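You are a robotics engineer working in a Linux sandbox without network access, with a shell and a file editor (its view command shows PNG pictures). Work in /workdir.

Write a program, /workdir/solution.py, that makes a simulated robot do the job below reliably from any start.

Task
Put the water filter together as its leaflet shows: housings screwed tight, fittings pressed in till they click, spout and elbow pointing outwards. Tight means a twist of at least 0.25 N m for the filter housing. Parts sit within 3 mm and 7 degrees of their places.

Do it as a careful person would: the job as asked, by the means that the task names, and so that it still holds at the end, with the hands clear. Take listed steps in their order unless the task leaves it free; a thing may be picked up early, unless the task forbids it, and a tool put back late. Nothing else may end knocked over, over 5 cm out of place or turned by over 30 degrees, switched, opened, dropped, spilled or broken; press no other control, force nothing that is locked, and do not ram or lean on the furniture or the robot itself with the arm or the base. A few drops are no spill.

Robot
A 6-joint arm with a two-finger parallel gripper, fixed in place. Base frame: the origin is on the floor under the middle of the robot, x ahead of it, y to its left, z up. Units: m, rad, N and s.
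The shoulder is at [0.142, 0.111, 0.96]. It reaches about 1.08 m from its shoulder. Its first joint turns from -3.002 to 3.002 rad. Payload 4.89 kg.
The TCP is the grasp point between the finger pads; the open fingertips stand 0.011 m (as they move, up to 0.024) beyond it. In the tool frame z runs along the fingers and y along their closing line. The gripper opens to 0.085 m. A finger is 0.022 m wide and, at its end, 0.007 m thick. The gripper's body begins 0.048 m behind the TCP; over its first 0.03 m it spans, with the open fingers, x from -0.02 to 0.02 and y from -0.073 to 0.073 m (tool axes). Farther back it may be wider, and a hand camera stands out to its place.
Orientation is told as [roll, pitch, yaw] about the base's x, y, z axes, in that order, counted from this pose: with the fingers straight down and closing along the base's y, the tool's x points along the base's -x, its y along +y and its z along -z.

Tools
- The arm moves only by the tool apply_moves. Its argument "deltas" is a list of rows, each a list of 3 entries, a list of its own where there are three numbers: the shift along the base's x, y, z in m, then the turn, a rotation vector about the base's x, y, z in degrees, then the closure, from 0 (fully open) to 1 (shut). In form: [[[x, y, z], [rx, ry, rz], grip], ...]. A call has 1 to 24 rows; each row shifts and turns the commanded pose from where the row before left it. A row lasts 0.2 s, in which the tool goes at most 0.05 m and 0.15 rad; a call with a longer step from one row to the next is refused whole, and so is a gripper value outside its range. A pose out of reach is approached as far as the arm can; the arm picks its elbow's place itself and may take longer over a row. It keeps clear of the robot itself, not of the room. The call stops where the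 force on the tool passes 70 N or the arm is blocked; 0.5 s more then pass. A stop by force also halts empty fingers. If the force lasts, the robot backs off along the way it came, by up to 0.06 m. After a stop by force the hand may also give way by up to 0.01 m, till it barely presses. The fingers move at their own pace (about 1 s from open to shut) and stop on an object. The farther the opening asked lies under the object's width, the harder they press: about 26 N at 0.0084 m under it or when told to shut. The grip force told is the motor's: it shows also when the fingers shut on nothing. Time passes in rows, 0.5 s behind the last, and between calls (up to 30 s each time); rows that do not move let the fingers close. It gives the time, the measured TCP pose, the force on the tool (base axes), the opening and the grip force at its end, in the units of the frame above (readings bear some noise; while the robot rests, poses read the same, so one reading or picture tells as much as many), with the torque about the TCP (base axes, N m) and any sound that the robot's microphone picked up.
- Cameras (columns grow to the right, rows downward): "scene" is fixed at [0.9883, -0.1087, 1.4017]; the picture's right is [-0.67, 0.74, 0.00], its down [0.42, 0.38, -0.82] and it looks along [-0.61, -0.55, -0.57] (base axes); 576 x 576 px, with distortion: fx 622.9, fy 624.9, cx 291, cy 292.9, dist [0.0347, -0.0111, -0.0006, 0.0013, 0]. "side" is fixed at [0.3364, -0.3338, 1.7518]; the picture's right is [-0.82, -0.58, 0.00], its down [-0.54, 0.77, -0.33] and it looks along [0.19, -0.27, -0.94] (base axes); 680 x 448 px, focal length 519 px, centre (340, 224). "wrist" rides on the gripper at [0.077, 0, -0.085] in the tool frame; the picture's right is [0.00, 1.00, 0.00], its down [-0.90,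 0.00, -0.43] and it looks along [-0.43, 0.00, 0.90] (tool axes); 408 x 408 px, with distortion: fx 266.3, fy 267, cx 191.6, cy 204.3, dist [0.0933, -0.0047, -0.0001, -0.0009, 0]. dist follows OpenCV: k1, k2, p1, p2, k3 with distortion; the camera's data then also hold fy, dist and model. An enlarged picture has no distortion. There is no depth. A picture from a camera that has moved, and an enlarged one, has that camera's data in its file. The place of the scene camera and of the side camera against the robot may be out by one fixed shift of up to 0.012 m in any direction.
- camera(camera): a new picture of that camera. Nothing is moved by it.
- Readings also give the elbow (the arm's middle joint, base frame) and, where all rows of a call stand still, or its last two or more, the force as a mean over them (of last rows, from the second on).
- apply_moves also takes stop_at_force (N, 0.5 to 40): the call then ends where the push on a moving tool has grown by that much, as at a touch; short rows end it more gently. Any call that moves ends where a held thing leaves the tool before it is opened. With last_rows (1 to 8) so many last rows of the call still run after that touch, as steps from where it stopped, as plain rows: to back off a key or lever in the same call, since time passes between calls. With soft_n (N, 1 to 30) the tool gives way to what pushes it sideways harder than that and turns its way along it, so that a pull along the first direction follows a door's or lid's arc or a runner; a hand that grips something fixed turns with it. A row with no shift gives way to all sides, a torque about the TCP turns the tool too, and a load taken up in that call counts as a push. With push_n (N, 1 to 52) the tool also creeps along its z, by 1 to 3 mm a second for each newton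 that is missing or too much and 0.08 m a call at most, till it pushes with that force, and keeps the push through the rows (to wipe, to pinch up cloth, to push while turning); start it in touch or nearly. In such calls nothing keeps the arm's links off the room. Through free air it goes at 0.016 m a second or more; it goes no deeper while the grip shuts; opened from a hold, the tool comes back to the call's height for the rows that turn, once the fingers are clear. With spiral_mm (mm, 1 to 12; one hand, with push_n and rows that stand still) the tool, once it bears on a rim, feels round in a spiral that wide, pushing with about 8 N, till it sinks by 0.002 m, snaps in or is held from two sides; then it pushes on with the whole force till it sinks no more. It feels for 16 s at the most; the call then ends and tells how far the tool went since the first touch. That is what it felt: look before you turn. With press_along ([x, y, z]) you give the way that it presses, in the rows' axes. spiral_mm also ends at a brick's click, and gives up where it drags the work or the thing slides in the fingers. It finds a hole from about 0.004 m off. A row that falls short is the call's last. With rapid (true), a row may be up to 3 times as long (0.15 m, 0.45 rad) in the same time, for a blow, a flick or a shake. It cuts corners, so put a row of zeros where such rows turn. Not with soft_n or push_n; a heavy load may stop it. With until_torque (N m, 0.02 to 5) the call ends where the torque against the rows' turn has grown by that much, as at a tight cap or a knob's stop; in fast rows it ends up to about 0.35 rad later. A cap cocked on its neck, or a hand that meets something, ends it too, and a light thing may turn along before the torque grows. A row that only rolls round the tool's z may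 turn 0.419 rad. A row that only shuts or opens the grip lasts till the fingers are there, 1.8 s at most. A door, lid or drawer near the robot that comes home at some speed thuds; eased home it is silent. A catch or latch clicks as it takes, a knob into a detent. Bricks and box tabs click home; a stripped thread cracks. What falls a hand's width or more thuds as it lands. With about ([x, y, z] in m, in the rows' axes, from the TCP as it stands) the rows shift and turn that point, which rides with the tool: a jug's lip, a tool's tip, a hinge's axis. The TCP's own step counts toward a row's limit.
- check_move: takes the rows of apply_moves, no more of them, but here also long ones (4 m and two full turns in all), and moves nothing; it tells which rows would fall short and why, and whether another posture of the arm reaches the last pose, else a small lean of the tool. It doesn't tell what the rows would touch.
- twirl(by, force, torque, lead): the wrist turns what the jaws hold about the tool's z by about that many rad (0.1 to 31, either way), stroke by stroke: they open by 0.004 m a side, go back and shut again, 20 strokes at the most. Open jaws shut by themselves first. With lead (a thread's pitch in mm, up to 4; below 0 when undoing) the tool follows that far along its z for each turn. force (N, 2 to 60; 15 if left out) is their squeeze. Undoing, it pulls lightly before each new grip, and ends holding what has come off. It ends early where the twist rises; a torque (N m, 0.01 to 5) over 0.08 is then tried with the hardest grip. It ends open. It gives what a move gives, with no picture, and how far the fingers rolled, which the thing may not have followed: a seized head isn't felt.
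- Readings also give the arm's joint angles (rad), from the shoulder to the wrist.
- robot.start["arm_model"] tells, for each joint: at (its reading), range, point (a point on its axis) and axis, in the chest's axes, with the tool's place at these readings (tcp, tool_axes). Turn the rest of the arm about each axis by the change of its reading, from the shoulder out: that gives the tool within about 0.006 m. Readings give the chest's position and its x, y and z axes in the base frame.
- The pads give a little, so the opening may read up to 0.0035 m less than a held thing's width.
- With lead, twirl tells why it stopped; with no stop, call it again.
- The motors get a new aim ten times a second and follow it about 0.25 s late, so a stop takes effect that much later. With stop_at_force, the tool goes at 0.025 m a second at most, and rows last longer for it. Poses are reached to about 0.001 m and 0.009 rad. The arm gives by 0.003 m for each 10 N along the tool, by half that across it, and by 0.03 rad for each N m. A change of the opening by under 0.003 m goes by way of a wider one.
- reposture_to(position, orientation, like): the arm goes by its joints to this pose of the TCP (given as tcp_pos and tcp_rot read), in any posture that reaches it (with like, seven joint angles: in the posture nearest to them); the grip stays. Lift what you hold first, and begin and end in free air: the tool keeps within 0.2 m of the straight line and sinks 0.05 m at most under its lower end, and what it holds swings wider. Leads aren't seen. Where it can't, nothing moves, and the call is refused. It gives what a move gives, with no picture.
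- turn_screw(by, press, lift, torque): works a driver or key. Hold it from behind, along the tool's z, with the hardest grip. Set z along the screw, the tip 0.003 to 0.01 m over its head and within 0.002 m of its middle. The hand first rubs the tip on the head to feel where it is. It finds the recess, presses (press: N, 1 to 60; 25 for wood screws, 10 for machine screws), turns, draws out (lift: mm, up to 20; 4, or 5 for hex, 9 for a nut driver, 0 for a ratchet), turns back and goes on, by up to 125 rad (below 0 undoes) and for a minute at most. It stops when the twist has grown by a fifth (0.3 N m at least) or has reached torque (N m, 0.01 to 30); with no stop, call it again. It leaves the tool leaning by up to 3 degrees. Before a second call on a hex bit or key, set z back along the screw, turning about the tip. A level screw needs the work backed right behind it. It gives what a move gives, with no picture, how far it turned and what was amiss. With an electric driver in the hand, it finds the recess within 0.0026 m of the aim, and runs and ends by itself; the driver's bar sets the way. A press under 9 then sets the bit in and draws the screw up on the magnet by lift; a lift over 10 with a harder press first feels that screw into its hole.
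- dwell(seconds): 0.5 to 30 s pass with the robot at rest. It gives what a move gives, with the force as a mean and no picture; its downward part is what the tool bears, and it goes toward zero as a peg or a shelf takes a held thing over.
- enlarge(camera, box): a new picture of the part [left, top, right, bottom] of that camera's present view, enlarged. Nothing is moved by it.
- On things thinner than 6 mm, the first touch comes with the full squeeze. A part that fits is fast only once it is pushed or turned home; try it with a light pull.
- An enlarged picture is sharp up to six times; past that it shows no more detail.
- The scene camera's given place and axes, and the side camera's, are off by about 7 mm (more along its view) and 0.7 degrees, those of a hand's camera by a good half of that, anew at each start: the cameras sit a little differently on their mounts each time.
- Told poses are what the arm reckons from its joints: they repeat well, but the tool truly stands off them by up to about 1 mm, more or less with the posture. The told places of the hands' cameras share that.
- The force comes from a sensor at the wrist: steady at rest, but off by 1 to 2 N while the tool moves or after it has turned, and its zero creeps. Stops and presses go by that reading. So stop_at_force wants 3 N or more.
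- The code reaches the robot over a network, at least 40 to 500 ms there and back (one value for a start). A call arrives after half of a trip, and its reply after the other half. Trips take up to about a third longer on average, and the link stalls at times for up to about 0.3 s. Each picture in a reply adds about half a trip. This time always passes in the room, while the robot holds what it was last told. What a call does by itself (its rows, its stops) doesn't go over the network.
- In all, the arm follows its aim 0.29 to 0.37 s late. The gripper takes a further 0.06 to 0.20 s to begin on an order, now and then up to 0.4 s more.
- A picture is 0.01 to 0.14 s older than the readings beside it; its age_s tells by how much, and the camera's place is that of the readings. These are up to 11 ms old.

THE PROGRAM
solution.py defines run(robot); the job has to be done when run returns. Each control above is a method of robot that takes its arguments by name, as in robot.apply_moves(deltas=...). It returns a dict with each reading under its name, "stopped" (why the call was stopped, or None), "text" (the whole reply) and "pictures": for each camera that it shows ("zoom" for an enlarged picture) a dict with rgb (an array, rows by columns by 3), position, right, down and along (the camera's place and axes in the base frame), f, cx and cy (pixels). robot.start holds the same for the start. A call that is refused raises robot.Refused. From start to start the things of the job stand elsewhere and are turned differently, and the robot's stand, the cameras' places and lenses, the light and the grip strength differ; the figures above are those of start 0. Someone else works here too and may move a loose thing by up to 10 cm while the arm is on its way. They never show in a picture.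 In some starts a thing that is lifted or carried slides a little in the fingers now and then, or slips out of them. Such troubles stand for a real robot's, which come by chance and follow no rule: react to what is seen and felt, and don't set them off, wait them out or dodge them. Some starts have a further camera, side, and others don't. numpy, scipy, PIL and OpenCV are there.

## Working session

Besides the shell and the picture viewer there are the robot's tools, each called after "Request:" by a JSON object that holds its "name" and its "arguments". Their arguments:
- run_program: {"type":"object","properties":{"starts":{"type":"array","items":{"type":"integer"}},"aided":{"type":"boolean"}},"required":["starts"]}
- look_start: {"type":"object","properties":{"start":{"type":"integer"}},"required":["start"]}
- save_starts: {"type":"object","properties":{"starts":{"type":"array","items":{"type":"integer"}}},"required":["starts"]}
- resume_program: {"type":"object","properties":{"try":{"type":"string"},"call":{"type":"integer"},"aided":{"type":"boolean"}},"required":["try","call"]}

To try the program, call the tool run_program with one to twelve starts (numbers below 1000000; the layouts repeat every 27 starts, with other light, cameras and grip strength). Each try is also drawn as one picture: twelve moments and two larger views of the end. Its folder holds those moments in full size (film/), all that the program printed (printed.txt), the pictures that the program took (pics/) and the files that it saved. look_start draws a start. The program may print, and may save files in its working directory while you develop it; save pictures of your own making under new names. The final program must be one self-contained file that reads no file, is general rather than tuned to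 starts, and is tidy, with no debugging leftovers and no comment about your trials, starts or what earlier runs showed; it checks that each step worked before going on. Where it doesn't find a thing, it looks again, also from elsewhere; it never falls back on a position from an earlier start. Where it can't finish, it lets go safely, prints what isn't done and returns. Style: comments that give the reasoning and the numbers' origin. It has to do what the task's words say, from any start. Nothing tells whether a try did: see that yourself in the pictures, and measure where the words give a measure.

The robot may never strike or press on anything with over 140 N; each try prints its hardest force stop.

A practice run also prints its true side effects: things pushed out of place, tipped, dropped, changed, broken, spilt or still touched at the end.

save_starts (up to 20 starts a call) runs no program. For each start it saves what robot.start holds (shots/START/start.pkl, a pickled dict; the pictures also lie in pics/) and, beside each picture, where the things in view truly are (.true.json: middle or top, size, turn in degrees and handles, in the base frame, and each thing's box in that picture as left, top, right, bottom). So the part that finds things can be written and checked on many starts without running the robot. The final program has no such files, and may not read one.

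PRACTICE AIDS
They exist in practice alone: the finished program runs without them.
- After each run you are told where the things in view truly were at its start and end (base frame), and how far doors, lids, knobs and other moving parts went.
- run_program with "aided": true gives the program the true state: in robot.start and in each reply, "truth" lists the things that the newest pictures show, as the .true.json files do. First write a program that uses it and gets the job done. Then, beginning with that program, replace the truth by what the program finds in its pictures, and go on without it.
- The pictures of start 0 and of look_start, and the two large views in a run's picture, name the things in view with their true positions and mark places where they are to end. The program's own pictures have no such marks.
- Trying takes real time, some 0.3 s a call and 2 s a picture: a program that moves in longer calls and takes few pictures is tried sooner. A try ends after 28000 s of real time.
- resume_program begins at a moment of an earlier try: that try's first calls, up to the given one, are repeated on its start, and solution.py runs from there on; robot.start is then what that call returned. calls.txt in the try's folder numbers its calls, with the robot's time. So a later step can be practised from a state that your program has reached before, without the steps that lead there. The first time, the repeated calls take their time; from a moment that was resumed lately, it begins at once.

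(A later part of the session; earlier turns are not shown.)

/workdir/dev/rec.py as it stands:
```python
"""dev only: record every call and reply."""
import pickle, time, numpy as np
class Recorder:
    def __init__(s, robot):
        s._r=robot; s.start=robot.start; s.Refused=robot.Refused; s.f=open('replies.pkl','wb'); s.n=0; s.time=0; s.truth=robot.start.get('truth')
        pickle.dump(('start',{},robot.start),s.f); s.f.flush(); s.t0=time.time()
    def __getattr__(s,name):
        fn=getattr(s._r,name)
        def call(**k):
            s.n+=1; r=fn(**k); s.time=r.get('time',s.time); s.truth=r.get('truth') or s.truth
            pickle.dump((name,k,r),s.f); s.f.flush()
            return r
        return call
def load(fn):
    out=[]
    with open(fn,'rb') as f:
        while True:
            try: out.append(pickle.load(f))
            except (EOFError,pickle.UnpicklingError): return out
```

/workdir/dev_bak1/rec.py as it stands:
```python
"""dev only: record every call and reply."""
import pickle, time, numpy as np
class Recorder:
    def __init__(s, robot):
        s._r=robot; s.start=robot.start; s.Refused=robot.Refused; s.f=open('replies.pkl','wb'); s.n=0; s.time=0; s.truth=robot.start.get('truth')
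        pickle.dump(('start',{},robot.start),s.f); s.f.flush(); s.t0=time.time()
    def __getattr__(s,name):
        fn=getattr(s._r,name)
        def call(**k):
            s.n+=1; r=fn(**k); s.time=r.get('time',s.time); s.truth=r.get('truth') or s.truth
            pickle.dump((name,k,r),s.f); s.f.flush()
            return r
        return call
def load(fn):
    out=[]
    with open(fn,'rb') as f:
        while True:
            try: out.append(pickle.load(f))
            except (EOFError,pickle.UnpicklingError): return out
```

```bash
cd /workdir/dev; cat p4_a_bench.py
```

```text
# --------------------------------------------------------------------------
# The bench: where everything is
# --------------------------------------------------------------------------

# The loose things, tall ones first since they hide the others.
LOOSE = [HOUSING] * 3 + list(CARTRIDGES.values()) + [BLOCK, SPOUT, METER, VALVE, STOPPER, ELBOW] \
    + [BUNG] * 3 + [SEAL] * 3
MOVED_BY = 0.10  # how far someone else may move a loose thing
# The workplace in the rack's frame (mm), with +y towards the base: the spots to look
# at, which cover the mat and its rim, and the usual place of the board of rods.
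SURVEY = ((-330, 50), (-330, 280), (-50, 300), (230, 280), (230, 50), (-50, 30))
RODS_AT = (-388, 198)
# What the other jobs keep beside the mat, as (x range, y range, top).
FURNITURE = [((-900, -470), (-80, 700), 70), ((-455, -405), (15, 75), 22), ((410, 900), (-80, 700), 170)]
# The x ranges in which the leaflets may stand. They lean back from y = 390 on.
LEAFLETS, LEAFLET_FOOT = ((-900, -430), (-350, 225), (400, 900)), 390
# A true thing's support is over 0.5 in nearly all views, a false one's under 0.4.
# A close-up of a part in its true rest mostly gives 0.7 and more.
CLEAR, FOUND, GONE = 0.65, 0.42, 0.25


class Bench:
    """Keeps the poses of the fixtures and of all loose things up to date."""

    def __init__(self, arm):
        self.arm = arm
        self.base, self.rack, self.rods = Thing(BASE), Thing(RACK), Thing(RODS)
        self.things = [Thing(kind) for kind in LOOSE]
        self.block = self.things[LOOSE.index(BLOCK)]
        self.held = None
        self.refuted = []  # (kind, spot) where a close look showed no such thing
        self.mishaps = []  # tool poses that have led to trouble with the present part

    def known(self, without=()):
        return [thing for thing in [self.base, self.rack, self.rods] + self.things
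                if thing.pose is not None and thing is not self.held and thing not in without]

    def lost(self):
        return [thing for thing in self.things if thing.pose is None]

    def loose(self):
        return [thing for thing in self.known() if thing in self.things and not thing.mounted]

    def neighbours(self, thing, spot):
        """The other loose parts within the hand's width of a spot, nearest first."""
        near = [other for other in self.loose() if other is not thing and other.kind.grips
                and norm((other.centre - spot)[:2]) < 0.13]
        return sorted(near, key=lambda other: norm((other.centre - spot)[:2]))

    def on_top(self, thing, pose):
        """The loose parts that lie on or over a part at that pose."""
        found = []
        for other in self.neighbours(thing, pose[:3, 3]):
            column = Obstacles()
            column.add_thing(other)
            # A seal on its way up catches under any head that it so much as grazes.
            least = 1 * MM if thing.kind is SEAL and other.kind.stem else -1.5 * MM
            if other.heights[1] > pose[2, 3] and column.gap(moved_balls(pose, thing.kind.balls)) < least:
                found.append(other)
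        return found

    # ---- Moving about

    def furniture(self):
        """Boxes for what stands round the mat, with the leaflets as flights of steps.
        A part that lies level with a leaflet shows that the leaflet ends before it."""
        boxes = list(FURNITURE)
        for left, right in LEAFLETS:
            for thing in self.loose():
                x, y, _ = place(inv(self.rack.pose) @ thing.pose, thing.kind.solids[0].points).T / MM
                if y.max() > LEAFLET_FOOT + 15 and left < x.mean() < right:
                    left, right = (left, x.min() - 20) if x.mean() > (left + right) / 2 else (x.max() + 20, right)
            boxes += [((left, right), (LEAFLET_FOOT + 15 * k, 700), 30 + 30 * k) for k in range(9)]
        return boxes

    def obstacles(self, without=()):
        """All that is known to be in the hand's way."""
        found = Obstacles()
        for thing in self.known(without):
            found.add_thing(thing)
        if self.rack.pose is not None:
            for (x0, x1), (y0, y1), top in self.furniture():
                found.add(self.rack.pose @ at_mm((x0 + x1) / 2, (y0 + y1) / 2),
                          (x1 - x0) / 2 * MM, (y1 - y0) / 2 * MM, 0, TABLE + top * MM)
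        return found

    def whereabouts(self, moved_by=0.0):
        """Where the loose things could be if someone has moved them that far. A lost
        thing could be anywhere, even on a fixture, so it counts as a blanket."""
        found = Obstacles()
        for thing in self.loose():
            if thing.kind is not SPOUT:
                found.add(frame(thing.centre), 0, 0, moved_by + 30 * MM, thing.heights[1])
        for thing in self.lost():
            found.add(frame(), 1.5, 1.5, 0, TABLE + BLOCK_TOP * MM + thing.kind.height)
        return found

    def way(self, pose, load=None):
        """Rows to a pose, if possible above all that may have been moved, or None."""
        load = hand_balls(self.arm.opening) if load is None else load
        obstacles = self.obstacles()
        for wary in (self.whereabouts(MOVED_BY), self.whereabouts(), None):
            rows = self.arm.route(pose, obstacles, load, wary)
            if rows:
                return rows
        return None

    def go(self, pose, load=None):
        rows = self.way(pose, load)
        stopped = self.arm.follow(rows) if rows else 'found no free way for the arm'
        if stopped:
            raise Trouble(stopped)

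    def viewpoints(self, target, distance, slant, unlike):
        """Free tool poses that show a target from that distance, best first. The
        line of sight should be `slant` off the vertical, and the camera should be
        turned otherwise than in the views `unlike`. Until it is known where the wall
        and its lamps are, the hand stays on the near side of the target."""
        linkage = self.arm.linkage
        now, away = linkage.joints(self.arm.pose), unit((target - linkage.shoulder) * (1, 1, 0))
        ranked = []
        for yaw, pitch in itertools.product(range(0, 360, 15), (37, 25, 12, 0, -12, -25)):
            tool = frame(yaw=yaw * DEG, pitch=pitch * DEG) @ DOWN
            camera = tool @ CAMERA
            sight = camera[:3, :3] @ unit(np.array([0, -0.2, 1]))  # clear of the fingers
            tool = shifted(tool, target - distance * sight - camera[:3, 3])
            angles = linkage.allowed(tool)
            if angles is not None and (linkage.lamp is not None or (tool[:3, 3] - target) @ away < 30 * MM):
                alike = sum(max(0, 0.35 + 0.65 * camera[:3, 0] @ view.axes[:, 0]) ** 2 for view in unlike)
                cost = (abs(math.acos(-sight[2]) - slant) + 0.4 * alike
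                        + (0.05 * np.abs(angles - now).max() if now is not None else 0))
                ranked.append((cost, len(ranked), tool, angles))
        obstacles, blanket, hand = self.obstacles(), self.whereabouts(), hand_balls(self.arm.opening)
        for _, _, tool, angles in sorted(ranked):
            balls = np.vstack(self.arm.body(tool, angles, hand))
            if min(obstacles.gap(balls), blanket.gap(balls), over_table(balls)) > 20 * MM:
                yield tool

    def look(self, target, distance, span=None, slant=0.0, unlike=(), at=None):
        """A picture of a target, `span` wide if that is given, from where most of the
        thing `at` shows. Where no viewpoint is free, it is taken from farther off."""
        others = self.cover(target, [at])
        for least, far in itertools.product((0.7, 0), distance * np.array([1, 1.2, 1.45, 1.75, 2.1])):
            for tool in itertools.islice(self.viewpoints(target, far, slant, unlike), 40):
                if at and 1 - hidden((tool @ CAMERA)[:3, 3], place(at.pose, at.kind.balls[:, :3]),
                                     others).mean() < least:
                    continue
                if self.way(tool):
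                    self.go(tool)
                    return self.arm.picture(target, span)
        raise Trouble('found no viewpoint')

    # ---- The first look round

    def guess_base(self):
        """Where the fixed cameras see the base, or else the spot they are aimed at."""
        pictures = self.arm.robot.start['pictures']
        views = [View(pictures[name]) for name in ('scene', 'side') if name in pictures]
        for view in views:
            pose = find_base(view)
            if pose is not None:
                return pose[:3, 3]
        return views[0].on_level(views[0].middle, TABLE)

    def find_fixtures(self):
        """Find the base and the rack from high up; returns the views taken."""
        guess = self.guess_base()
        for spot in np.vstack([guess, guess + circle(200, 0, count=6)]):
            views = [self.look(spot, 0.48)]
            self.base.pose = find_base(views[0])
            if self.base.pose is not None:
                break
        else:
            raise Trouble('found no filter base')
        for _ in range(4):
            views.append(self.look(self.base.pose[:3, 3], 0.48, unlike=views))
            self.rack.pose = find_rack(views, self.base.pose)
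            if self.rack.pose is not None:
                self.arm.linkage.lamp = place(self.rack.pose, LAMP_AT)
                return views
        raise Trouble('found no rack')

    def survey_views(self, shift=(0, 0), distance=0.40):
        views = []
        for spot in np.add(SURVEY, shift):
            views.append(self.look(place(self.rack.pose, (*spot * MM, 0)), distance, unlike=views[-1:]))
        return views

    def tune_camera(self, views):
        arm = self.arm
        arm.mount, self.base.pose = calibrate(views, self.base.pose, posed(self.loose()))
        for view in views:
            view.correct(arm.mount, view.gains)
        arm.gains = white_gains(views, self.base.pose)
        for view in views:
            view.correct(arm.mount, arm.gains)
        self.rack.pose = self.weigh(views, RACK, self.rack.pose, [self.rack], span=25 * MM)[1]

    def explore(self):
        """Find everything, and calibrate the hand camera on the base."""
        views = self.find_fixtures() + self.survey_views()
        self.tune_camera(views)
        usual = self.rack.pose @ at_mm(*RODS_AT)
        score, self.rods.pose = self.weigh(views, RODS, usual, span=50 * MM)
        if score < GONE:
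            self.rods.pose = usual
        self.search(self.whole_plan(views), closely=False)
        # Views from nearer by tell a shift of the camera from a tilt.
        near = []
        for _ in range(3):
            near.append(self.look(self.base.centre, 0.22, slant=15 * DEG, unlike=near))
        self.tune_camera(views + near)
        self.search(self.whole_plan(views))
        self.recover()

    def follow_base(self):
        """Find the base anew, since it is free to slide, and take the mounted parts along."""
        base, views = self.base, []
        for _ in range(2):
            views.append(self.look(base.centre, 0.27, 0.33, 12 * DEG, views, base))
        score, pose = self.weigh(views, BASE, base.pose, [base], span=20 * MM)
        if score < FOUND:
            views.append(self.look(base.centre, 0.40))
            seed = find_base(views[-1])
            score, pose = self.weigh(views, BASE, base.pose if seed is None else seed, [base], span=20 * MM)
        if score > FOUND:
            motion = pose @ inv(base.pose)
            for thing in [base] + [thing for thing in self.things if thing.mounted]:
                thing.pose = motion @ thing.pose

    # ---- Finding things

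    def cover(self, spot, without=()):
        """The solids that may hide something at a spot."""
        return posed(thing for thing in self.known(without)
                     if norm((thing.centre - spot)[:2]) < 0.12 + thing.kind.radius)

    def weigh(self, views, kind, seed, without=(), sigma=ON_FLAT, span=4 * MM):
        """The support for a thing near a seed pose and its fitted pose, from the
        views that show it best."""
        middle = place(seed, kind.centre)
        others = self.cover(middle, without)
        shares = [outline(view, kind, seed, others)[2] * view.scale(middle) ** 0.3
                  if view.inside(view.project(middle), -20) else 0 for view in views]
        chosen = [views[index] for index in np.argsort(shares)[::-1][:4] if shares[index] > 0.4 * max(shares)]
        if not chosen:
            return 0.0, seed
        pose = slide(chosen[0], kind, seed, span, others)[1]
        pose = refine(chosen, kind, pose, sigma, others, (6, 4, 3, 2))
        return support(chosen, kind, pose, others), pose

    def sunk(self, kind, pose):
        """Points of a thing at a pose, and how deep they would be in the bench or a fixture."""
        fixtures = Obstacles()
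        for thing in self.known([thing for thing in self.loose() if thing is not self.block]):
            fixtures.add_thing(thing)
        points = place(pose, kind.balls[:, :3])
        return points, fixtures.sunk(points)

    def propped(self, kind, pose):
        """How a long thing would lie if one end of it is on a low fixture: tipped so that
        all of it is borne and its middle is as low as can be. A list of one pose, or none."""
        points, depths = self.sunk(kind, pose)
        if not 3 * MM < depths.max() < (BLOCK_TOP + 5) * MM:
            return []
        middle = points.mean(axis=0)
        plane = np.column_stack([np.ones(len(points)), (points - middle)[:, :2]])
        rise, along_x, along_y = linprog((1, 0, 0), -plane, -depths, bounds=(-0.4, 0.4)).x
        return [twist(rise * UP, (along_y, -along_x, 0), middle) @ pose]

    def lodgings(self, kind, pose):
        """The poses in which a thing that seems to rest there on the bench may truly
        be: on the bench, on a fixture, or hung by its shoulder in a hole or on an edge."""
        pose = shifted(pose, (TABLE - place(pose, kind.points)[:, 2].min()) * UP)
        if kind.radius > 40 * MM and abs(pose[2, 2]) < 0.5:
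            return [pose] + self.propped(kind, pose)
        for fixture in self.known([thing for thing in self.things if thing is not self.block]):
            half_x, half_y, top = fixture.kind.solids[0].points.max(axis=0)
            x, y, _ = place(inv(fixture.pose), place(pose, kind.centre))
            outside = max(abs(x) - half_x, abs(y) - half_y)
            if outside > 12 * MM or fixture.kind is kind:
                continue
            if kind is BLOCK or fixture is self.base and any(
                    math.hypot(x / MM - u, y / MM - v) < radius
                    for sites, radius in ((NECKS, 24), (PORTS, 13)) for u, v in sites.values()):
                return []
            lifts = [lift for lift, may in ((0.0, outside > -4 * MM), (top, outside < 4 * MM)) if may]
            if kind.stem and tilt(pose) < 0.1 and (outside > 0 or fixture is not self.base):
                lifts.append(top - kind.stem)
            return [shifted(pose, lift * UP) for lift in lifts]
        return [pose]

    def candidates(self, plan, kind, count, without=()):
        """(support, pose) of the likeliest things of a kind in a plan, best first."""
        rests = range(kind is SPOUT, len(kind.rests))  # the spout cannot stand by itself
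        seeds = [pose for rest in rests for seed in plan.seeds(kind, rest, count)
                 for pose in self.lodgings(kind, seed)]
        found = [self.weigh(plan.views, kind, seed, without) for seed in seeds]
        if kind is SPOUT and self.block.pose is not None:
            turns = [self.block.pose @ at_mm(0, 0, BLOCK_TOP - STEM, yaw * DEG) for yaw in range(0, 360, 8)]
            turns.sort(key=lambda pose: -sum(slide(view, kind, pose, 5 * MM)[0] for view in plan.views))
            found += [self.weigh(plan.views, kind, pose, without, LEANING, 0) for pose in turns[:5]]
        return sorted(found, key=lambda entry: -entry[0])

    def whole_plan(self, views):
        return Plan(views, self.rack.pose @ at_mm(-60, 170), 0.50, 0.28)

    def taken(self, kind, pose, without=()):
        """Whether something else is known to be at a pose."""
        if kind.grips and abs(pose[2, 2]) < 0.7 and self.sunk(kind, pose)[1].max() > 6 * MM:
            return True
        middle = place(pose, kind.centre)
        x, y, _ = place(inv(self.rack.pose), middle) / MM
        if any(x0 < x < x1 and y0 < y < y1 for (x0, x1), (y0, y1), _ in FURNITURE):
            return True
        for thing in self.known([self.base, self.rack, self.rods, *without]):
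            nested = len({kind, thing.kind}) == 2 and {kind, thing.kind} & {SEAL, BLOCK, SPOUT}
            if not nested and norm(thing.centre - middle) < 0.45 * (kind.radius + thing.kind.radius):
                return True
        return False

    def search(self, plan, closely=True):
        """Give the lost things the best places that a plan shows for them. `closely`
        takes in doubtful places too, and has every place stand up to a close look.
        The spout always gets one: it is the tallest part and the faintest."""
        for kind in dict.fromkeys(thing.kind for thing in self.lost()):
            wanted = [thing for thing in self.lost() if thing.kind is kind]
            for score, pose in self.candidates(plan, kind, 3 + LOOSE.count(kind)):
                middle = place(pose, kind.centre)
                refuted = any(other is kind and norm(spot - middle) < 12 * MM for other, spot in self.refuted)
                if wanted and score > (GONE if closely and not refuted else FOUND) and not self.taken(kind, pose):
                    wanted[-1].pose = self.study(Thing(kind, pose)) if closely or kind is SPOUT else pose
                    if wanted[-1].pose is None:
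                        self.refuted.append((kind, middle))
                    else:
                        wanted.pop()

    def check(self, views):
        """Mark as lost the loose things that the views should show but do not, and
        return them."""
        missing = []
        for thing in self.loose():
            others = self.cover(thing.centre, [thing])
            showing = [view for view in views if view.inside(view.project(thing.centre))
                       and outline(view, thing.kind, thing.pose, others)[2] > 0.6]
            if showing and self.weigh(showing, thing.kind, thing.pose, [thing])[0] < GONE:
                thing.was_at, thing.pose = thing.centre, None
                missing.append(thing)
        return missing

    def recover(self, needed=None):
        """Find whatever has newly got lost or is `needed`: about its last place, then all
        over the bench, then from other viewpoints. A fall may have upset its neighbours."""
        if not any(thing.was_at is not None or needed in (None, thing.kind) for thing in self.lost()):
            return
        for thing in self.lost():
            if thing.pose is None and thing.was_at is not None:
                spot, views = np.append(thing.was_at[:2], TABLE), []
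                for _ in range(2):
                    views.append(self.look(spot, 0.30, slant=12 * DEG, unlike=views))
                self.check(views)
                self.search(Plan(views, frame(spot), 0.17, 0.17))
        for shift, distance in (((-60, 40), 0.36), ((60, -50), 0.33), ((0, 0), 0.33)):
            if self.lost():
                views = self.survey_views(shift, distance)
                self.check(views)
                self.search(self.whole_plan(views))
        for thing in self.lost():
            thing.was_at = None
        self.refuted = []

    def confirm(self, thing):
        thing.was_at, thing.pose = thing.centre, self.study(thing)
        if thing.pose is None:
            raise Trouble(f'the {thing.kind.name} is not where it was')

    def guesses(self, views, thing):
        """(support, pose) from trying each rest at each turn, about where a thing seems to be."""
        kind, others, found = thing.kind, self.cover(thing.centre, [thing]), []
        for rest in kind.rests:
            yaws = [0] if kind.is_round and abs(rest[2, 2]) > 0.99 else range(0, 360, 20)
            tries = [slide(view, kind, pose, 12 * MM, others) for yaw in yaws for view in views
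                     for pose in self.lodgings(kind, frame(thing.centre, yaw * DEG) @ rest)]
            tries.sort(key=lambda entry: -entry[0])
            found += [self.weigh(views, kind, pose, [thing]) for _, pose in tries[:4]]
        return found

    def leanings(self, views, thing):
        """(support, pose) from tipping a tall thing every way about the rim of its hole."""
        kind = thing.kind
        rim, yaw = place(thing.pose, kind.stem * UP), heading(thing.pose[:3, 0])
        tries = [twist(turn=(x * DEG, y * DEG, 0), about=rim) @ frame(rim - kind.stem * UP, yaw + turn * DEG)
                 for x, y in itertools.product(range(-12, 13, 3), repeat=2) if math.hypot(x, y) < 13
                 for turn in (-10, 0, 10)]
        tries.sort(key=lambda pose: -sum(slide(view, kind, pose, 2 * MM)[0] for view in views))
        return [self.weigh(views, kind, pose, [thing], LEANING, 0) for pose in tries[:4]]

    def study(self, thing):
        """A thing's exact pose from two close-ups, or None if they do not show it there."""
        kind, middle = thing.kind, thing.centre
        span, views = 2.6 * kind.radius + 40 * MM, []
        for _ in range(2):
            views.append(self.look(middle, 0.19 + kind.radius, span, 22 * DEG, views, at=thing))
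        plan = Plan(views, frame((*middle[:2], thing.heights[0])), 0.5 * span, 0.5 * span, span / 110)

        def possible(entries):
            return sorted((entry for entry in entries if not self.taken(kind, entry[1], [thing])
                           and norm(place(entry[1], kind.centre) - middle) < kind.radius + 15 * MM),
                          key=lambda entry: -entry[0])

        found = possible(self.candidates(plan, kind, 2, [thing]) + [self.weigh(views, kind, thing.pose, [thing])])
        if kind is SPOUT and stands(thing.pose):
            found += self.leanings(views, thing)
        elif not found or found[0][0] < CLEAR:
            found += self.guesses(views, thing)
        # It may also lean on something, if that explains the pictures clearly better.
        for _, flat in possible(found)[:4]:
            in_hole = kind is SPOUT and stands(flat)
            score, pose = self.weigh(views, kind, flat, [thing], LEANING if in_hole else PROPPED, 0)
            before, after = place(flat, kind.points)[:, 2], place(pose, kind.points)[:, 2]
            if in_hole:
                found.append((score, pose))
            elif np.abs(after - before).max() > 2.5 * MM and after.min() > TABLE - 1 * MM:
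                found.append((score - 0.06, pose))
        return next((pose for score, pose in possible(found) if score > FOUND), None)
```

```bash
cd /workdir; ls runs/024_start1; tail -20 runs/024_start1/log.txt | cut -c1-200; cat runs/024_start1/printed.txt | tail; tail -5 runs/024_start1/calls.txt | cut -c1-300
```

```text
calls.txt
film
film.png
log.txt
pics
printed.txt
replies.pkl
solution.py
states.pkl
  44   79 study spout True best 0.78 moved[1.0 -0.1 -1.2]
  44   79 search; lost: []
55 109.9 s apply_moves
56 110.4 s enlarge
57 111.2 s enlarge
58 111.9 s enlarge
59 112.7 s enlarge
```

```bash
cd /workdir; cat runs/024_start1/calls.txt | tail -22 | cut -c1-200; ls -la runs/024_start1 runs/024_start1/pics | tail -30; cat dev/devrun.py; free -m; nproc
```

```text
38 53.5 s enlarge
39 54.2 s enlarge
40 55.0 s enlarge
41 74.9 s apply_moves
42 75.4 s enlarge
43 78.6 s apply_moves
44 79.1 s enlarge
45 95.3 s apply_moves
46 95.8 s enlarge
47 96.6 s enlarge
48 97.3 s enlarge
49 98.0 s enlarge
50 102.8 s apply_moves
51 103.3 s enlarge
52 104.1 s enlarge
53 104.8 s enlarge
54 105.5 s enlarge
55 109.9 s apply_moves
56 110.4 s enlarge
57 111.2 s enlarge
58 111.9 s enlarge
59 112.7 s enlarge
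-rw-r--r-- 1 agent agent    199 Jan  1  1970 048_zoom.json
-rw-r--r-- 1 agent agent 204088 Jan  1  1970 048_zoom.png
-rw-r--r-- 1 agent agent    200 Jan  1  1970 051_zoom.json
-rw-r--r-- 1 agent agent 232615 Jan  1  1970 051_zoom.png
-rw-r--r-- 1 agent agent    202 Jan  1  1970 053_zoom.json
-rw-r--r-- 1 agent agent 219943 Jan  1  1970 053_zoom.png
-rw-r--r-- 1 agent agent    201 Jan  1  1970 056_zoom.json
-rw-r--r-- 1 agent agent 192035 Jan  1  1970 056_zoom.png
-rw-r--r-- 1 agent agent    200 Jan  1  1970 057_zoom.json
-rw-r--r-- 1 agent agent 207066 Jan  1  1970 057_zoom.png
-rw-r--r-- 1 agent agent    201 Jan  1  1970 058_zoom.json
-rw-r--r-- 1 agent agent 194816 Jan  1  1970 058_zoom.png
-rw-r--r-- 1 agent agent    200 Jan  1  1970 059_zoom.json
-rw-r--r-- 1 agent agent 200552 Jan  1  1970 059_zoom.png
-rw-r--r-- 1 agent agent    199 Jan  1  1970 062_zoom.json
-rw-r--r-- 1 agent agent 204404 Jan  1  1970 062_zoom.png
-rw-r--r-- 1 agent agent    198 Jan  1  1970 063_zoom.json
-rw-r--r-- 1 agent agent 202349 Jan  1  1970 063_zoom.png
-rw-r--r-- 1 agent agent    199 Jan  1  1970 064_zoom.json
-rw-r--r-- 1 agent agent 205105 Jan  1  1970 064_zoom.png
-rw-r--r-- 1 agent agent    198 Jan  1  1970 065_zoom.json
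-rw-r--r-- 1 agent agent 208642 Jan  1  1970 065_zoom.png
-rw-r--r-- 1 agent agent    200 Jan  1  1970 068_zoom.json
-rw-r--r-- 1 agent agent 215673 Jan  1  1970 068_zoom.png
-rw-r--r-- 1 agent agent    197 Jan  1  1970 069_zoom.json
-rw-r--r-- 1 agent agent 213105 Jan  1  1970 069_zoom.png
-rw-r--r-- 1 agent agent    198 Jan  1  1970 070_zoom.json
-rw-r--r-- 1 agent agent 188745 Jan  1  1970 070_zoom.png
-rw-r--r-- 1 agent agent    197 Jan  1  1970 071_zoom.json
-rw-r--r-- 1 agent agent 198755 Jan  1  1970 071_zoom.png
"""dev only: runs main with logging against the truth, and state snapshots."""
import sys,time,pickle,os,traceback; sys.path.insert(0,'/workdir/dev')
import main; from main import *
from rec import Recorder
NAMES={'spout':'swan neck spout','valve':'valve spindle','seal':'housing seal','bung':'cartridge bung','housing':'filter housing'}
class Ctx: job=None; truth=None; r=None; log=None; t0=0
def say(*a):
    Ctx.log.write('%4d %4.0f '%(Ctx.r.n,Ctx.r.time)+' '.join(str(x) for x in a)+'\n'); Ctx.log.flush()
def f(v,k=1e3): return '['+' '.join('%.1f'%(x*k) for x in np.ravel(v))+']'
def vs(kind,pose):
    T=[t for t in (Ctx.r.truth or []) if t['name']==NAMES.get(kind.name,kind.name)]
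    if not T or pose is None: return ''
    c=place(pose,kind.centre); t=min(T,key=lambda t:norm(c-t['centre']))
    return 'err'+f(c-t['centre'])+' tilt %.0f/%.0f'%(tilt(pose)/DEG,t['tilt'])
def state():
    j=Ctx.job; b=j.bench; h=j.handler; al=[b.base,b.rack,b.rods]+b.things
    return dict(n=Ctx.r.n,poses=[t.pose for t in al],mounted=[t.mounted for t in al],held=al.index(b.held) if b.held else None,in_hand=h.in_hand,first_fit=h.first_fit,
        middle=h.move.hold.middle if h.move else None,mount=j.arm.mount,gains=j.arm.gains,pose=j.arm.pose,closure=j.arm.closure,opening=j.arm.opening)
def snap(tag,**k):
    with open('states.pkl','ab') as o: pickle.dump(dict(state(),tag=tag,**k),o)
def wrap_(cls,name,after=None,before=None):
    fn=getattr(cls,name)
    def w(s,*a,**k):
        b=before(s,*a,**k) if before else None
        try: r=fn(s,*a,**k)
        except Trouble as e:
            if not hasattr(e,'seen'): e.seen=1; say('TROUBLE in',name,e); snap('trouble')
            raise
        if after: after(s,r,b,*a,**k)
        return r
    setattr(cls,name,w)
scores=[]
def install():
    m0=main.match; e0=main.edge_match
    def match_(*a,**k):
        r=m0(*a,**k); scores.append(r); return r
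    def edge_(*a,**k):
        r=e0(*a,**k)
        if sys._getframe(1).f_code.co_name!='match': scores.append(r)
        return r
    main.match=match_; main.edge_match=edge_
    best=lambda:'best %.2f'%max([s for s,_ in scores],default=0)
    clear=lambda *a,**k:scores.clear()
    wrap_(Arm,'picture',lambda s,r,b,*a,**k:snap('picture',caller=sys._getframe(2).f_code.co_name))
    wrap_(Bench,'explore',lambda s,r,b:[say('mount',f(s.arm.mount[:3,3]))]+[say('INIT',t.kind.name,'LOST' if t.pose is None else f(t.centre)+vs(t.kind,t.pose)) for t in [s.base]+s.things])
    wrap_(Bench,'search',lambda s,r,b,*a,**k:say('search; lost:',[t.kind.name for t in s.lost()]))
    wrap_(Bench,'check',lambda s,r,b,*a:r and say('check lost',[t.kind.name for t in r]))
    wrap_(Bench,'study',lambda s,r,b,t:say('study',t.kind.name,r is not None,best(),'moved'+f(place(r,t.kind.centre)-b)+vs(t.kind,r) if r is not None else f(b)),lambda s,t:(clear(),t.centre)[1])
    wrap_(Bench,'follow_base',lambda s,r,b:say('  base',best(),f((s.base.pose-b)[:2,3]),'%.1f'%(turn_between(b,s.base.pose)[2]/DEG),vs(BASE,s.base.pose)),lambda s:(clear(),s.base.pose)[1])
    def pre_take(s,t,m):
        say('take',t.kind.name,'cost %.1f'%m.cost,'%d,%d,%d,%.0f'%(*m.hold.family[:3],m.hold.family[3]*1e3),'lean %.0f,%.0f'%tuple(tilt(e.pose@m.hold.tool@DOWN)/DEG for e in (m.source,m.target)),'play',m.source.play,'->',m.seat and (m.seat.fixture.kind.name,f(m.seat.offset[:3,3]))); clear()
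    wrap_(Handler,'take',lambda s,r,b,t,m:say('  hover',f((t.pose-m.source.pose)[:2,3]),'open %.1f/%.1f'%(s.arm.reply['opening']*1e3,m.hold.grip.width*1e3),'settle',f(place(s.arm.pose@s.in_hand,t.kind.centre)-t.centre),f(turn_between(t.pose,s.arm.pose@s.in_hand),1/DEG),'score %.2f'%scores[-1][0],vs(t.kind,s.arm.pose@s.in_hand)),pre_take)
    wrap_(Handler,'watch',lambda s,r,b:say('  watch',best(),'slid',f(place(s.arm.pose@s.in_hand,s.kind.centre)-place(s.arm.pose@b,s.kind.centre)),f(turn_between(s.arm.pose@b,s.arm.pose@s.in_hand),1/DEG),'open %.1f'%(s.arm.reply['opening']*1e3),vs(s.kind,s.arm.pose@s.in_hand)),lambda s:(clear(),s.in_hand)[1])
    wrap_(Handler,'sight',lambda s,r,b,*a:say('  sight',f(r[:2])))
    wrap_(Handler,'press',lambda s,r,b,home,force:say('  press',force,'left',f((s.arm.pose-home)[:3,3]),'F',f(s.arm.reply['ft_force'],1),repr(s.arm.heard.split()[-3:])))
    wrap_(Handler,'screw')
    wrap_(Arm,'take',lambda s,r,b,reply:'strokes' in reply and say('  twirl',reply.get('fingers rolled'),reply['strokes'],r,'z %.1f'%(reply['tcp_pos'][2]*1e3-b*1e3),reply.get('heard','')),lambda s,reply:s.pose[2,3])
    for n in ('bring','set_in','line_up','let_go','give_back'): wrap_(Handler,n)
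    t0=main.refine
    wrap_(Job,'inspect',lambda s,r,b,t,seat:say('  inspect ok',best(),vs(t.kind,t.pose)),clear)
    wrap_(Job,'advance'); wrap_(Handler,'drag',lambda s,r,b,t,tool,shift:say('  dragged',t.kind.name,f(shift),f(t.centre-b)),lambda s,t,*a:t.centre)
    wrap_(Job,'mount',lambda s,r,b,k,seat:(say('MOUNT',k.name,r,'real %.0f'%(time.time()-Ctx.t0)),snap('mounted')),lambda s,k,seat:snap('begin'))
    i0=Job.__init__
    def init(s,robot): i0(s,robot); Ctx.job=s
    Job.__init__=init
def begin(robot):
    Ctx.r=Recorder(robot); Ctx.log=open('log.txt','w'); Ctx.t0=time.time(); install(); return Ctx.r
def full(robot,limit=None):
    r=begin(robot)
    if limit:
        s0=main.steps; main.steps=lambda b:list(s0(b))[limit if isinstance(limit,slice) else slice(limit)]
    try: main.run(r)
    except Exception: say(traceback.format_exc()); print(traceback.format_exc()[-600:])
    print('sim %.0f real %.0f'%(r.time,time.time()-Ctx.t0))
def resumed(robot,run,call,limit=None):
    from rec import load
    S=[s for s in load(f'/workdir/runs/{run}/states.pkl') if s['n']==call][-1]
    first=load(f'/workdir/runs/{run}/replies.pkl')[0][2]
    r=begin(robot); now=r.start; r.start=first
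    j=Job(r); j.arm.reply=now; b=j.bench
    for t,p,m in zip([b.base,b.rack,b.rods]+b.things,S['poses'],S['mounted']): t.pose,t.mounted=p,m
    j.arm.mount,j.arm.gains,j.arm.pose,j.arm.closure=S['mount'],S['gains'],S['pose'],S['closure']
    r.n=call; j.arm.linkage.lamp=place(b.rack.pose,LAMP_AT)
    try:
        for k,seat in list(steps(b))[sum(S['mounted']):limit]:
            if not j.mount(k,seat): break
        j.persist(j.stand_clear)
    except Exception: say(traceback.format_exc()); print(traceback.format_exc()[-600:])
               total        used        free      shared  buff/cache   available
Mem:            3984         365        3545          13         307        3619
Swap:              0           0           0
2
```

```bash
cd /workdir/dev; cat p3_arm.py
```

```text
# --------------------------------------------------------------------------
# The hand and the arm
# --------------------------------------------------------------------------

FULL_OPEN = 0.0853
DOWN = np.diag([-1.0, 1.0, -1.0, 1.0])  # the tool's axes with the fingers straight down
# The hand camera in the tool frame, as the task gives it: its columns are the
# picture's right, its down and its line of sight.
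CAMERA = frame((0.077, 0, -0.0844), pitch=-25.44 * DEG) @ frame(yaw=90 * DEG)
PAD_HALF, PAD_LENGTH = 11 * MM, 37.5 * MM
# Two lamps hang on the wall over the leaflet. To the touch each is a ball of 0.175 m,
# to which 0.035 m are added because their place is reckoned from the rack's.
LAMP_AT, LAMP_RADIUS = (-0.21, 0.555, 0.56), 0.21


def fingertip(opening):
    """How far the fingertips stand beyond the TCP. They swing on links of 57 mm,
    from 24 mm when shut to 11 mm when open."""
    return 24 * MM - (57 * MM - math.sqrt((57 * MM) ** 2 - (opening / 2 - 5.5 * MM) ** 2))


def finger_pieces(opening):
    """Corner points (mm) of one finger, and the (y, z) ends of its two links."""
    inner, tip = opening / 2 / MM, fingertip(opening) / MM
    driver = (np.interp(opening, (0, 0.043, 0.085), (55, 63, 64)),
              np.interp(opening, (0, 0.043, 0.085), (-64, -74, -86)))
    knuckle, heel = (inner + 6, tip - 43), (inner + 21, tip - 50)
    return inner, tip, [(knuckle, (12.7, -78), 13), (heel, driver, 7), (knuckle, heel, 7)]


@lru_cache(maxsize=None)
def hand_balls(opening):
    """The hand as balls (x, y, z, radius) in the tool frame, measured from
    pictures. The bulky pieces carry a margin of 3 mm in their radius."""
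    inner, tip, links = finger_pieces(opening)
    across = (-11, -5.5, 0, 5.5, 11)
    pieces = [(lattice(across, (inner, inner + 7.5), tip - np.arange(0, 38, 6.2)), 0),
              (lattice(across, (inner + 13.5,), tip - np.arange(6, 44, 6.2)), 0)]
    for start, end, half in links:
        pieces += [(lattice((-half, 0, half), (y,), (z,)), 8)
                   for y, z in np.linspace(start, end, 3 if start[1] - end[1] < 10 else 6)]
    pieces += [(points * (1, -1, 1), radius) for points, radius in pieces]
    pieces += [(lattice((-12, 0, 12), (-16, -8, 0, 8, 16), (-53,)), 4),  # palm
               (lattice((-10, 10), (-30, 30), (-70, -84)), 12),
               (circle(30, -105, count=12), 11),
               (lattice((0,), (0,), range(-135, -261, -25)), 43),  # body and flange
               (lattice((-54, -42), (-16, 0, 16), (-86, -103, -120)), 6),  # cable box
               (lattice((50, 62), (0,), (-108,)), 11),  # camera and its bracket
               (place(CAMERA, lattice((-11, 0, 11), (-11, 0, 11), (-24, -12, -1))), 6)]
    return np.vstack([np.column_stack([points, np.full(len(points), radius * MM)])
                      for points, radius in pieces])


@lru_cache(maxsize=None)
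def sweep(width, play, back=0.0):
    """The hand's balls when it grips that width, is open by the play, and has backed out."""
    opened = hand_balls(width + 2 * play)
    return np.unique(np.vstack([hand_balls(width), opened, opened - (0, 0, back, 0)]), axis=0)


@lru_cache(maxsize=None)
def hand_solids(opening):
    """The fingers and their links as solids, for what they hide from the camera."""
    inner, tip, links = finger_pieces(opening)
    pieces = [lattice((-12, 12), (inner + 0.5, inner + 14), (tip + 1, tip - 45))]
    pieces += [np.vstack([lattice((-half - 7, half + 7), (y - 6, y + 7), (z - 7, z + 7))
                          for y, z in (start, end)]) for start, end, half in links]
    return [Solid(points * (1, side, 1)) for points in pieces for side in (1, -1)]


class Linkage:
    """Closed-form kinematics of the arm, in the posture that it starts in: three
    parallel joints in an upright plane, then two wrist joints."""

    def __init__(self, start):
        model = start['arm_model']
        points = np.array(model['point']) + start['chest position']
        side, forward = np.array(model['axis'][1]), -np.array(model['axis'][5])
        tcp = np.add(model['tcp'], start['chest position'])
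        self.shoulder = points[0]
        flat = [point - side * ((point - points[0]) @ side) for point in points]
        self.upper, self.fore = norm(flat[3] - flat[1]), norm(flat[4] - flat[3])
        self.offset = (points[5] - points[0]) @ side
        self.neck = (points[6] - points[5]) @ forward
        self.hand = (tcp - points[5]) @ np.array(model['tool_axes'])[:, 2]
        self.limits = np.delete(np.array(model['range']), 2, axis=0) + (0.08, -0.08)
        # check_move reports the robot's own body beyond these, and the hand meeting the
        # forearm. A straighter elbow gives way too easily, and the wrist is singular at 0.
        self.limits[[0, 2, 4]] = (-1.8, 1.9), (0.2, 2.45), (0.35, 2.5)
        self.lamp = None

    def joints(self, pose):
        """The joint angles for a tool pose, or None if it is out of reach."""
        along = pose[:3, 2]
        wrist = pose[:3, 3] - self.hand * along - self.shoulder
        distance = math.hypot(wrist[0], wrist[1])
        if distance < 0.25:
            return None
        pan = heading(wrist) - math.asin(self.offset / distance)
        c, s = math.cos(pan), math.sin(pan)
        ahead, aside = along[0] * c + along[1] * s, along[1] * c - along[0] * s
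        pitch = math.atan2(-ahead, -along[2])
        x = wrist[0] * c + wrist[1] * s - self.neck * math.cos(pitch)
        z = wrist[2] + self.neck * math.sin(pitch)
        bend = (x * x + z * z - self.upper ** 2 - self.fore ** 2) / (2 * self.upper * self.fore)
        if abs(bend) > 1:
            return None
        elbow = math.acos(bend)
        lift = math.atan2(x, z) - math.atan2(self.fore * math.sin(elbow), self.upper + self.fore * bend)
        neck = np.array([c * math.cos(pitch), s * math.cos(pitch), -math.sin(pitch)])
        roll = math.atan2(neck @ pose[:3, 1], -neck @ pose[:3, 0])
        return np.array([pan, lift, elbow, lift + elbow - pitch, math.acos(aside), roll])

    def margin(self, pose, angles):
        """How far a posture lies inside its limits. check_move also has the arm meet the
        body where the upper arm leans back (the sooner the more it is turned left), where
        the forearm ends low and near, and where the tool is drawn far in. The wrist and
        the hand, as balls of 0.09 m, keep off the lamps, which reach upwards from `lamp`."""
        if angles is None:
            return -math.inf
        pan, lift, elbow = angles[:3]
        out = self.upper * math.sin(lift) + self.fore * math.sin(lift + elbow)
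        up = self.upper * math.cos(lift) + self.fore * math.cos(lift + elbow)
        margins = [(angles - self.limits[:, 0]).min(), (self.limits[:, 1] - angles).min(),
                   lift + 0.42 - 0.22 * max(0.0, pan), math.hypot(out, up + 0.2) - 0.325,
                   norm((pose[:3, 3] - self.shoulder)[:2]) - 0.27]
        if self.lamp is not None:
            for back in (0.085, self.hand):
                x, y, z = pose[:3, 3] - back * pose[:3, 2] - self.lamp
                margins.append(math.hypot(x, y, min(z, 0)) - LAMP_RADIUS - 0.09)
        return min(margins)

    def allowed(self, pose, least=0.0):
        """As joints(), but None also where the margin is under `least`."""
        angles = self.joints(pose)
        return angles if self.margin(pose, angles) >= least else None

    def skeleton(self, angles):
        """The elbow, the forearm's end, the wrist's first bend, and two axes."""
        pan, lift, elbow, wrist = angles[:4]
        ahead = np.array([math.cos(pan), math.sin(pan), 0])
        side = np.array([-ahead[1], ahead[0], 0])
        joint = self.shoulder + self.upper * (ahead * math.sin(lift) + UP * math.cos(lift))
        end = joint + self.fore * (ahead * math.sin(lift + elbow) + UP * math.cos(lift + elbow))
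        neck = ahead * math.cos(lift + elbow - wrist) - UP * math.sin(lift + elbow - wrist)
        return joint, end, end + self.offset * side, side, neck

    def pose(self, angles):
        _, _, bend, side, neck = self.skeleton(angles)
        along = side * math.cos(angles[4]) - np.cross(neck, side) * math.sin(angles[4])
        across = np.cross(neck, along) * math.sin(angles[5]) - neck * math.cos(angles[5])
        pose = frame(bend + self.neck * neck + self.hand * along)
        pose[:3, :3] = np.column_stack([across, np.cross(along, across), along])
        return pose

    def balls(self, angles):
        """The forearm and wrist as balls: links of 40 mm radius, with 12 mm to spare."""
        joint, end, bend, side, neck = self.skeleton(angles)
        points = np.vstack([np.linspace(joint, end, 9), np.linspace(end - 0.015 * side, bend, 5),
                            np.linspace(bend - 0.012 * neck, bend + self.neck * neck, 4)])
        return np.column_stack([points, np.full(len(points), 52 * MM)])


class Obstacles:
    """Things on the bench as upright columns with rounded box footprints. Nothing
    overhangs in this model, so a pose that is free stays free when raised."""

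    def __init__(self):
        self.rows, self.owners = [], []

    def add(self, pose, half_x, half_y, radius, top, bore=0.0, owner=None):
        yaw = heading(pose[:3, 0])
        self.rows.append((pose[0, 3], pose[1, 3], math.cos(yaw), math.sin(yaw),
                          half_x, half_y, radius, top, bore))
        self.owners.append(owner)

    def add_thing(self, thing):
        for solid in thing.kind.solids:
            points = place(thing.pose, solid.points)
            top = points[:, 2].max()
            if solid.axis is not None and abs(thing.pose[2, :3] @ solid.axis) > 0.98:
                middle = place(thing.pose, solid.centre)
                radius = norm((points - middle)[:, :2], axis=1).max()
                self.add(frame(middle), 0, 0, radius, top, solid.bore, thing)
            else:
                (x, y), size, angle = cv2.minAreaRect((points[:, :2] / MM).astype(np.float32))
                self.add(at_mm(x, y, yaw=angle * DEG), size[0] * MM / 2, size[1] * MM / 2, 0, top,
                         owner=thing)

    @cached_property
    def table(self):
        return np.array(self.rows, np.float32).reshape(-1, 9)

    def outside(self, points, near=slice(None)):
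        """For each column and point, how far the point lies beside it and over it."""
        x, y, cos, sin, half_x, half_y, radius, top, bore = self.table[near].T[:, :, None]
        points = points.astype(np.float32)
        dx, dy = points[:, 0] - x, points[:, 1] - y
        u, v = np.abs(dx * cos + dy * sin) - half_x, np.abs(dy * cos - dx * sin) - half_y
        out = np.hypot(np.maximum(u, 0), np.maximum(v, 0)) + np.minimum(np.maximum(u, v), 0)
        return np.where(bore > 0, np.maximum(out - radius, bore - out), out - radius), points[:, 2] - top

    def gaps(self, balls):
        """The least distance of the balls from each column, up to 40 mm."""
        x, y, _, _, half_x, half_y, radius, top, _ = self.table.T
        low = (balls[:, :3] - balls[:, 3:]).min(axis=0) - 40 * MM
        high = (balls[:, :3] + balls[:, 3:]).max(axis=0) + 40 * MM
        size = np.hypot(half_x, half_y) + radius
        near = ((top > low[2]) & (x + size > low[0]) & (x - size < high[0])
                & (y + size > low[1]) & (y - size < high[1]))
        gaps = np.full(len(top), 40 * MM)
        if near.any():
            out, over = self.outside(balls, near)
            distance = (np.hypot(np.maximum(out, 0), np.maximum(over, 0))
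                        + np.minimum(np.maximum(out, over), 0) - balls[:, 3])
            gaps[near] = np.minimum(distance.min(axis=1), 40 * MM)
        return gaps

    def gap(self, balls):
        return self.gaps(balls).min(initial=40 * MM)

    def sunk(self, points):
        """How far each point would have to rise to rest on the bench or on a column that
        it is well (3 mm) within."""
        out, over = self.outside(points)
        return np.maximum(np.where(out < -3 * MM, -over, -1).max(axis=0), TABLE - points[:, 2])


def moved_balls(pose, balls):
    return np.column_stack([place(pose, balls[:, :3]), balls[:, 3]])


def over_table(balls):
    return (balls[:, 2] - balls[:, 3]).min() - TABLE


class Arm:
    """Moves the robot and keeps track of the tool's pose.

    The tool follows commanded steps more closely (0.3 mm) than its readings
    tell (0.5 mm), so the pose is the sum of the steps, set right by each hand
    picture, whose camera pose is the finest reading there is."""

    def __init__(self, robot):
        self.robot, self.reply = robot, robot.start
        self.linkage = Linkage(robot.start)
        self.pose = self.measured()
        self.closure = 0.0
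        self.mount, self.gains = np.eye(4), np.ones(3)
        self.heard = ''

    def measured(self):
        pose = frame(self.reply['tcp_pos'])
        pose[:3, :3] = Rotation.from_euler('xyz', self.reply['tcp_rot']).as_matrix()
        return pose @ DOWN

    @property
    def opening(self):
        return round(self.reply['opening'], 3)

    def take(self, reply):
        """Note a reply and return why its call was stopped, or None. After a stop the
        arm's own aim is where it stands."""
        self.reply = reply
        self.heard += ' ' + str(reply.get('heard', ''))
        fell_short = 'out of reach' in reply['text']
        if reply['stopped'] or fell_short:
            self.pose = self.measured()
        if fell_short and not reply['stopped']:
            raise Trouble('the arm does not reach there')
        return reply['stopped']

    def follow(self, poses, **options):
        """Go through the poses, a row each. Returns why it stopped, or None."""
        for first in range(0, len(poses), 24):
            rows = []
            for pose in poses[first:first + 24]:
                rows.append([(pose[:3, 3] - self.pose[:3, 3]).tolist(),
                             (turn_between(self.pose, pose) / DEG).tolist(), self.closure])
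                self.pose = pose
            stopped = self.take(self.robot.apply_moves(deltas=rows, **options))
            if stopped:
                return stopped
        return None

    @staticmethod
    def line(start, end, stride=40 * MM):
        """Rows along a straight line, within the limits of 0.05 m and 0.15 rad."""
        shift, turn = end[:3, 3] - start[:3, 3], turn_between(start, end)
        count = math.ceil(max(norm(shift) / stride, norm(turn) / 0.148, 0.5))
        return [twist(shift * k / count, turn * k / count, start[:3, 3]) @ start
                for k in range(1, count + 1)]

    def swing(self, first, last):
        """Rows along a straight line in joint space, which never leaves the reach."""
        count = 1
        while True:
            poses = [self.linkage.pose(angles) for angles in np.linspace(first, last, count + 1)]
            worst = max(max(norm(b[:3, 3] - a[:3, 3]) / 0.047, norm(turn_between(a, b)) / 0.142)
                        for a, b in zip(poses, poses[1:]))
            if worst <= 1:
                return poses[1:]
            count = max(count + 1, int(count * worst))

    def move(self, pose, stride=40 * MM):
        stopped = self.follow(self.line(self.pose, pose, stride))
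        if stopped:
            raise Trouble(stopped)

    def feel(self, pose, force, stride=2 * MM):
        """Go straight towards a pose until the push grows by `force`; True if it did.
        The arm stops 0.25 s late, which adds about 4 N for each millimetre of stride."""
        return bool(self.follow(self.line(self.pose, pose, stride) + [pose] * 2, stop_at_force=force))

    def set_opening(self, opening):
        """Set the opening that the fingers go to with the next rows."""
        self.closure = float(np.clip(1 - opening / FULL_OPEN, 0, 1))

    def fingers(self, opening):
        self.set_opening(opening)
        self.follow([self.pose])

    def body(self, pose, angles, load):
        """Balls of the hand with its load, and of the arm."""
        return moved_balls(pose, load), self.linkage.balls(angles)

    def raised(self, pose, z):
        """The pose at the height z and its joint angles, moved in or out as far as
        the arm's reach needs it."""
        linkage = self.linkage
        inwards = unit((linkage.shoulder - pose[:3, 3]) * (1, 1, 0))
        least = np.clip(linkage.margin(pose, linkage.joints(pose)), -1, 0) - 0.01
        for pull in sorted(np.arange(-15, 21) * 10 * MM, key=abs):
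            high = shifted(pose, (z - pose[2, 3]) * UP + pull * inwards)
            angles = linkage.allowed(high, least)
            if angles is not None:
                return high, angles
        return None, None

    def route(self, goal, obstacles, load, wary=None):
        """Rows that go up, across and down to the goal, no higher than it takes to
        keep 15 mm from everything, or None. `wary` holds further obstacles that
        count only on the way across."""
        def gap(pose, *sets):
            angles = self.linkage.allowed(pose, least)
            if angles is None:
                return -1.0
            hand, arm = self.body(pose, angles, load)
            return min(over_table(hand), *(found.gap(balls) for found in sets for balls in (hand, arm)))

        def upright_or_free(low, high):
            return (norm((high - low)[:2, 3]) < 1 * MM
                    or all(gap(pose, obstacles) > min(3 * MM, gap(low, obstacles) - 0.5 * MM)
                           for pose in self.line(low, high, 15 * MM)))

        start = self.pose
        # The ends may lie a little outside the limits; the way between them no farther.
        margins = [self.linkage.margin(end, self.linkage.joints(end)) for end in (start, goal)]
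        least = np.clip(min(margins), -1, 0) - 0.02
        for z in np.arange(min(start[2, 3], goal[2, 3]), 1.25, 15 * MM):
            (rise, first), (drop, last) = (self.raised(end, max(z, end[2, 3])) for end in (start, goal))
            if rise is None or drop is None:
                continue
            across = self.swing(first, last)
            checks = [rise, drop] + [self.linkage.pose(angles)
                                     for angles in np.linspace(first, last, 2 * len(across) + 1)]
            if (all(gap(pose, obstacles, wary or obstacles) >= 15 * MM for pose in checks)
                    and upright_or_free(start, rise) and upright_or_free(goal, drop)):
                # Rows of rest keep the lagging arm from cutting corners, and let it settle.
                up = self.line(start, rise) + [rise] if rise[2, 3] - start[2, 3] > 2 * MM else []
                down = [drop] + self.line(drop, goal) if drop[2, 3] - goal[2, 3] > 2 * MM else []
                rows = (up + across + down)[:-1] + [goal] * 3
                return [pose for a, b in zip([start] + rows, rows) for pose in self.line(a, b, 0.0495)]
        return None

    def enlarged(self, x, y, half):
        box = [int(x - half), int(y - half), int(x + half), int(y + half)]
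        return self.robot.enlarge(camera='wrist', box=box)['pictures']['zoom']

    def picture(self, target=None, span=None):
        """A hand picture `span` wide about a target. With no span it is the whole
        view, pieced together from four enlarged quarters for their finer detail."""
        lens = self.robot.start['pictures']['wrist']
        size = lens['rgb'].shape[0]
        if span is None:
            half = size // 4 + 3
            picture = mosaic([self.enlarged(x, y, half) for x in (half, size - half) for y in (half, size - half)])
        else:
            local = place(inv(self.pose @ CAMERA @ self.mount), target)
            middle = np.array([lens['cx'], lens['cy']]) + lens['f'] * local[:2] / local[2]
            half = int(np.clip(lens['f'] * span / local[2], size / 6, size) / 2)
            picture = self.enlarged(*np.clip(middle, half, size - half).astype(int), half)
        view = View(picture, self.mount, self.gains)
        self.pose = view.told @ inv(CAMERA)
        view.hand = [(solid, self.pose) for solid in hand_solids(self.opening)]
        return view
```

```bash
cd /workdir/dev; cat rec.py; cat t_sp.py; dmesg 2>/dev/null | tail -5; cat /sys/fs/cgroup/memory.max /sys/fs/cgroup/memory.events /sys/fs/cgroup/memory.peak 2>/dev/null; df -h /workdir | tail -1; du -sh /workdir/runs
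```

```text
"""dev only: record every call and reply."""
import pickle, time, numpy as np
class Recorder:
    def __init__(s, robot):
        s._r=robot; s.start=robot.start; s.Refused=robot.Refused; s.f=open('replies.pkl','wb'); s.n=0; s.time=0; s.truth=robot.start.get('truth')
        pickle.dump(('start',{},robot.start),s.f); s.f.flush(); s.t0=time.time()
    def __getattr__(s,name):
        fn=getattr(s._r,name)
        def call(**k):
            s.n+=1; r=fn(**k); s.time=r.get('time',s.time); s.truth=r.get('truth') or s.truth
            pickle.dump((name,k,r),s.f); s.f.flush()
            return r
        return call
def load(fn):
    out=[]
    with open(fn,'rb') as f:
        while True:
            try: out.append(pickle.load(f))
            except (EOFError,pickle.UnpicklingError): return out
from tools import *
def restudy(run,off,end,base_run,kind):
    L=load(f'/workdir/runs/{run}/replies.pkl'); SS=load(f'/workdir/runs/{run}/states.pkl')
    P=[s for s in SS if s['tag']=='picture' and s['n']<=end][-2:]; b=bench_at(base_run,max(off,100)); V=[]
    for t,p,m in zip([b.base,b.rack,b.rods]+b.things,P[0]['poses'],P[0]['mounted']): t.pose,t.mounted=p,m
    b.held=None; t=[t for t in b.things if t.kind is kind][0]
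    for S in P:
        v=View(L[S['n']-off][2]['pictures']['zoom'],S['mount'],S['gains']); v.hand=[(s,S['pose']) for s in hand_solids(S['opening'])]; V.append(v)
    it=iter(V); b.look=lambda *a,**k:next(it); t0=time.time(); p=b.study(t)
    print(run,end,p is not None and (np.round(place(p,kind.centre),4),round(tilt(p)/DEG,1),round(heading(p[:3,0])/DEG),round(support(V,kind,p,b.cover(t.centre,[t])),2)),round(time.time()-t0),[(x['centre'],x['tilt'],x['yaw']) for x in L[S['n']-off][2].get('truth') or [] if 'spout' in x['name']])
restudy('023_start11',561,634,'021_start11',SPOUT)
restudy('021_start11',0,497,'021_start11',SPOUT)
restudy('021_start5',0,114,'021_start5',SPOUT)
restudy('021_start5',0,526,'021_start5',SPOUT)
restudy('021_start9',0,517,'021_start9',SPOUT)
/dev/vda        252G  6.4G   75G   8% /
4.9G	/workdir/runs
```

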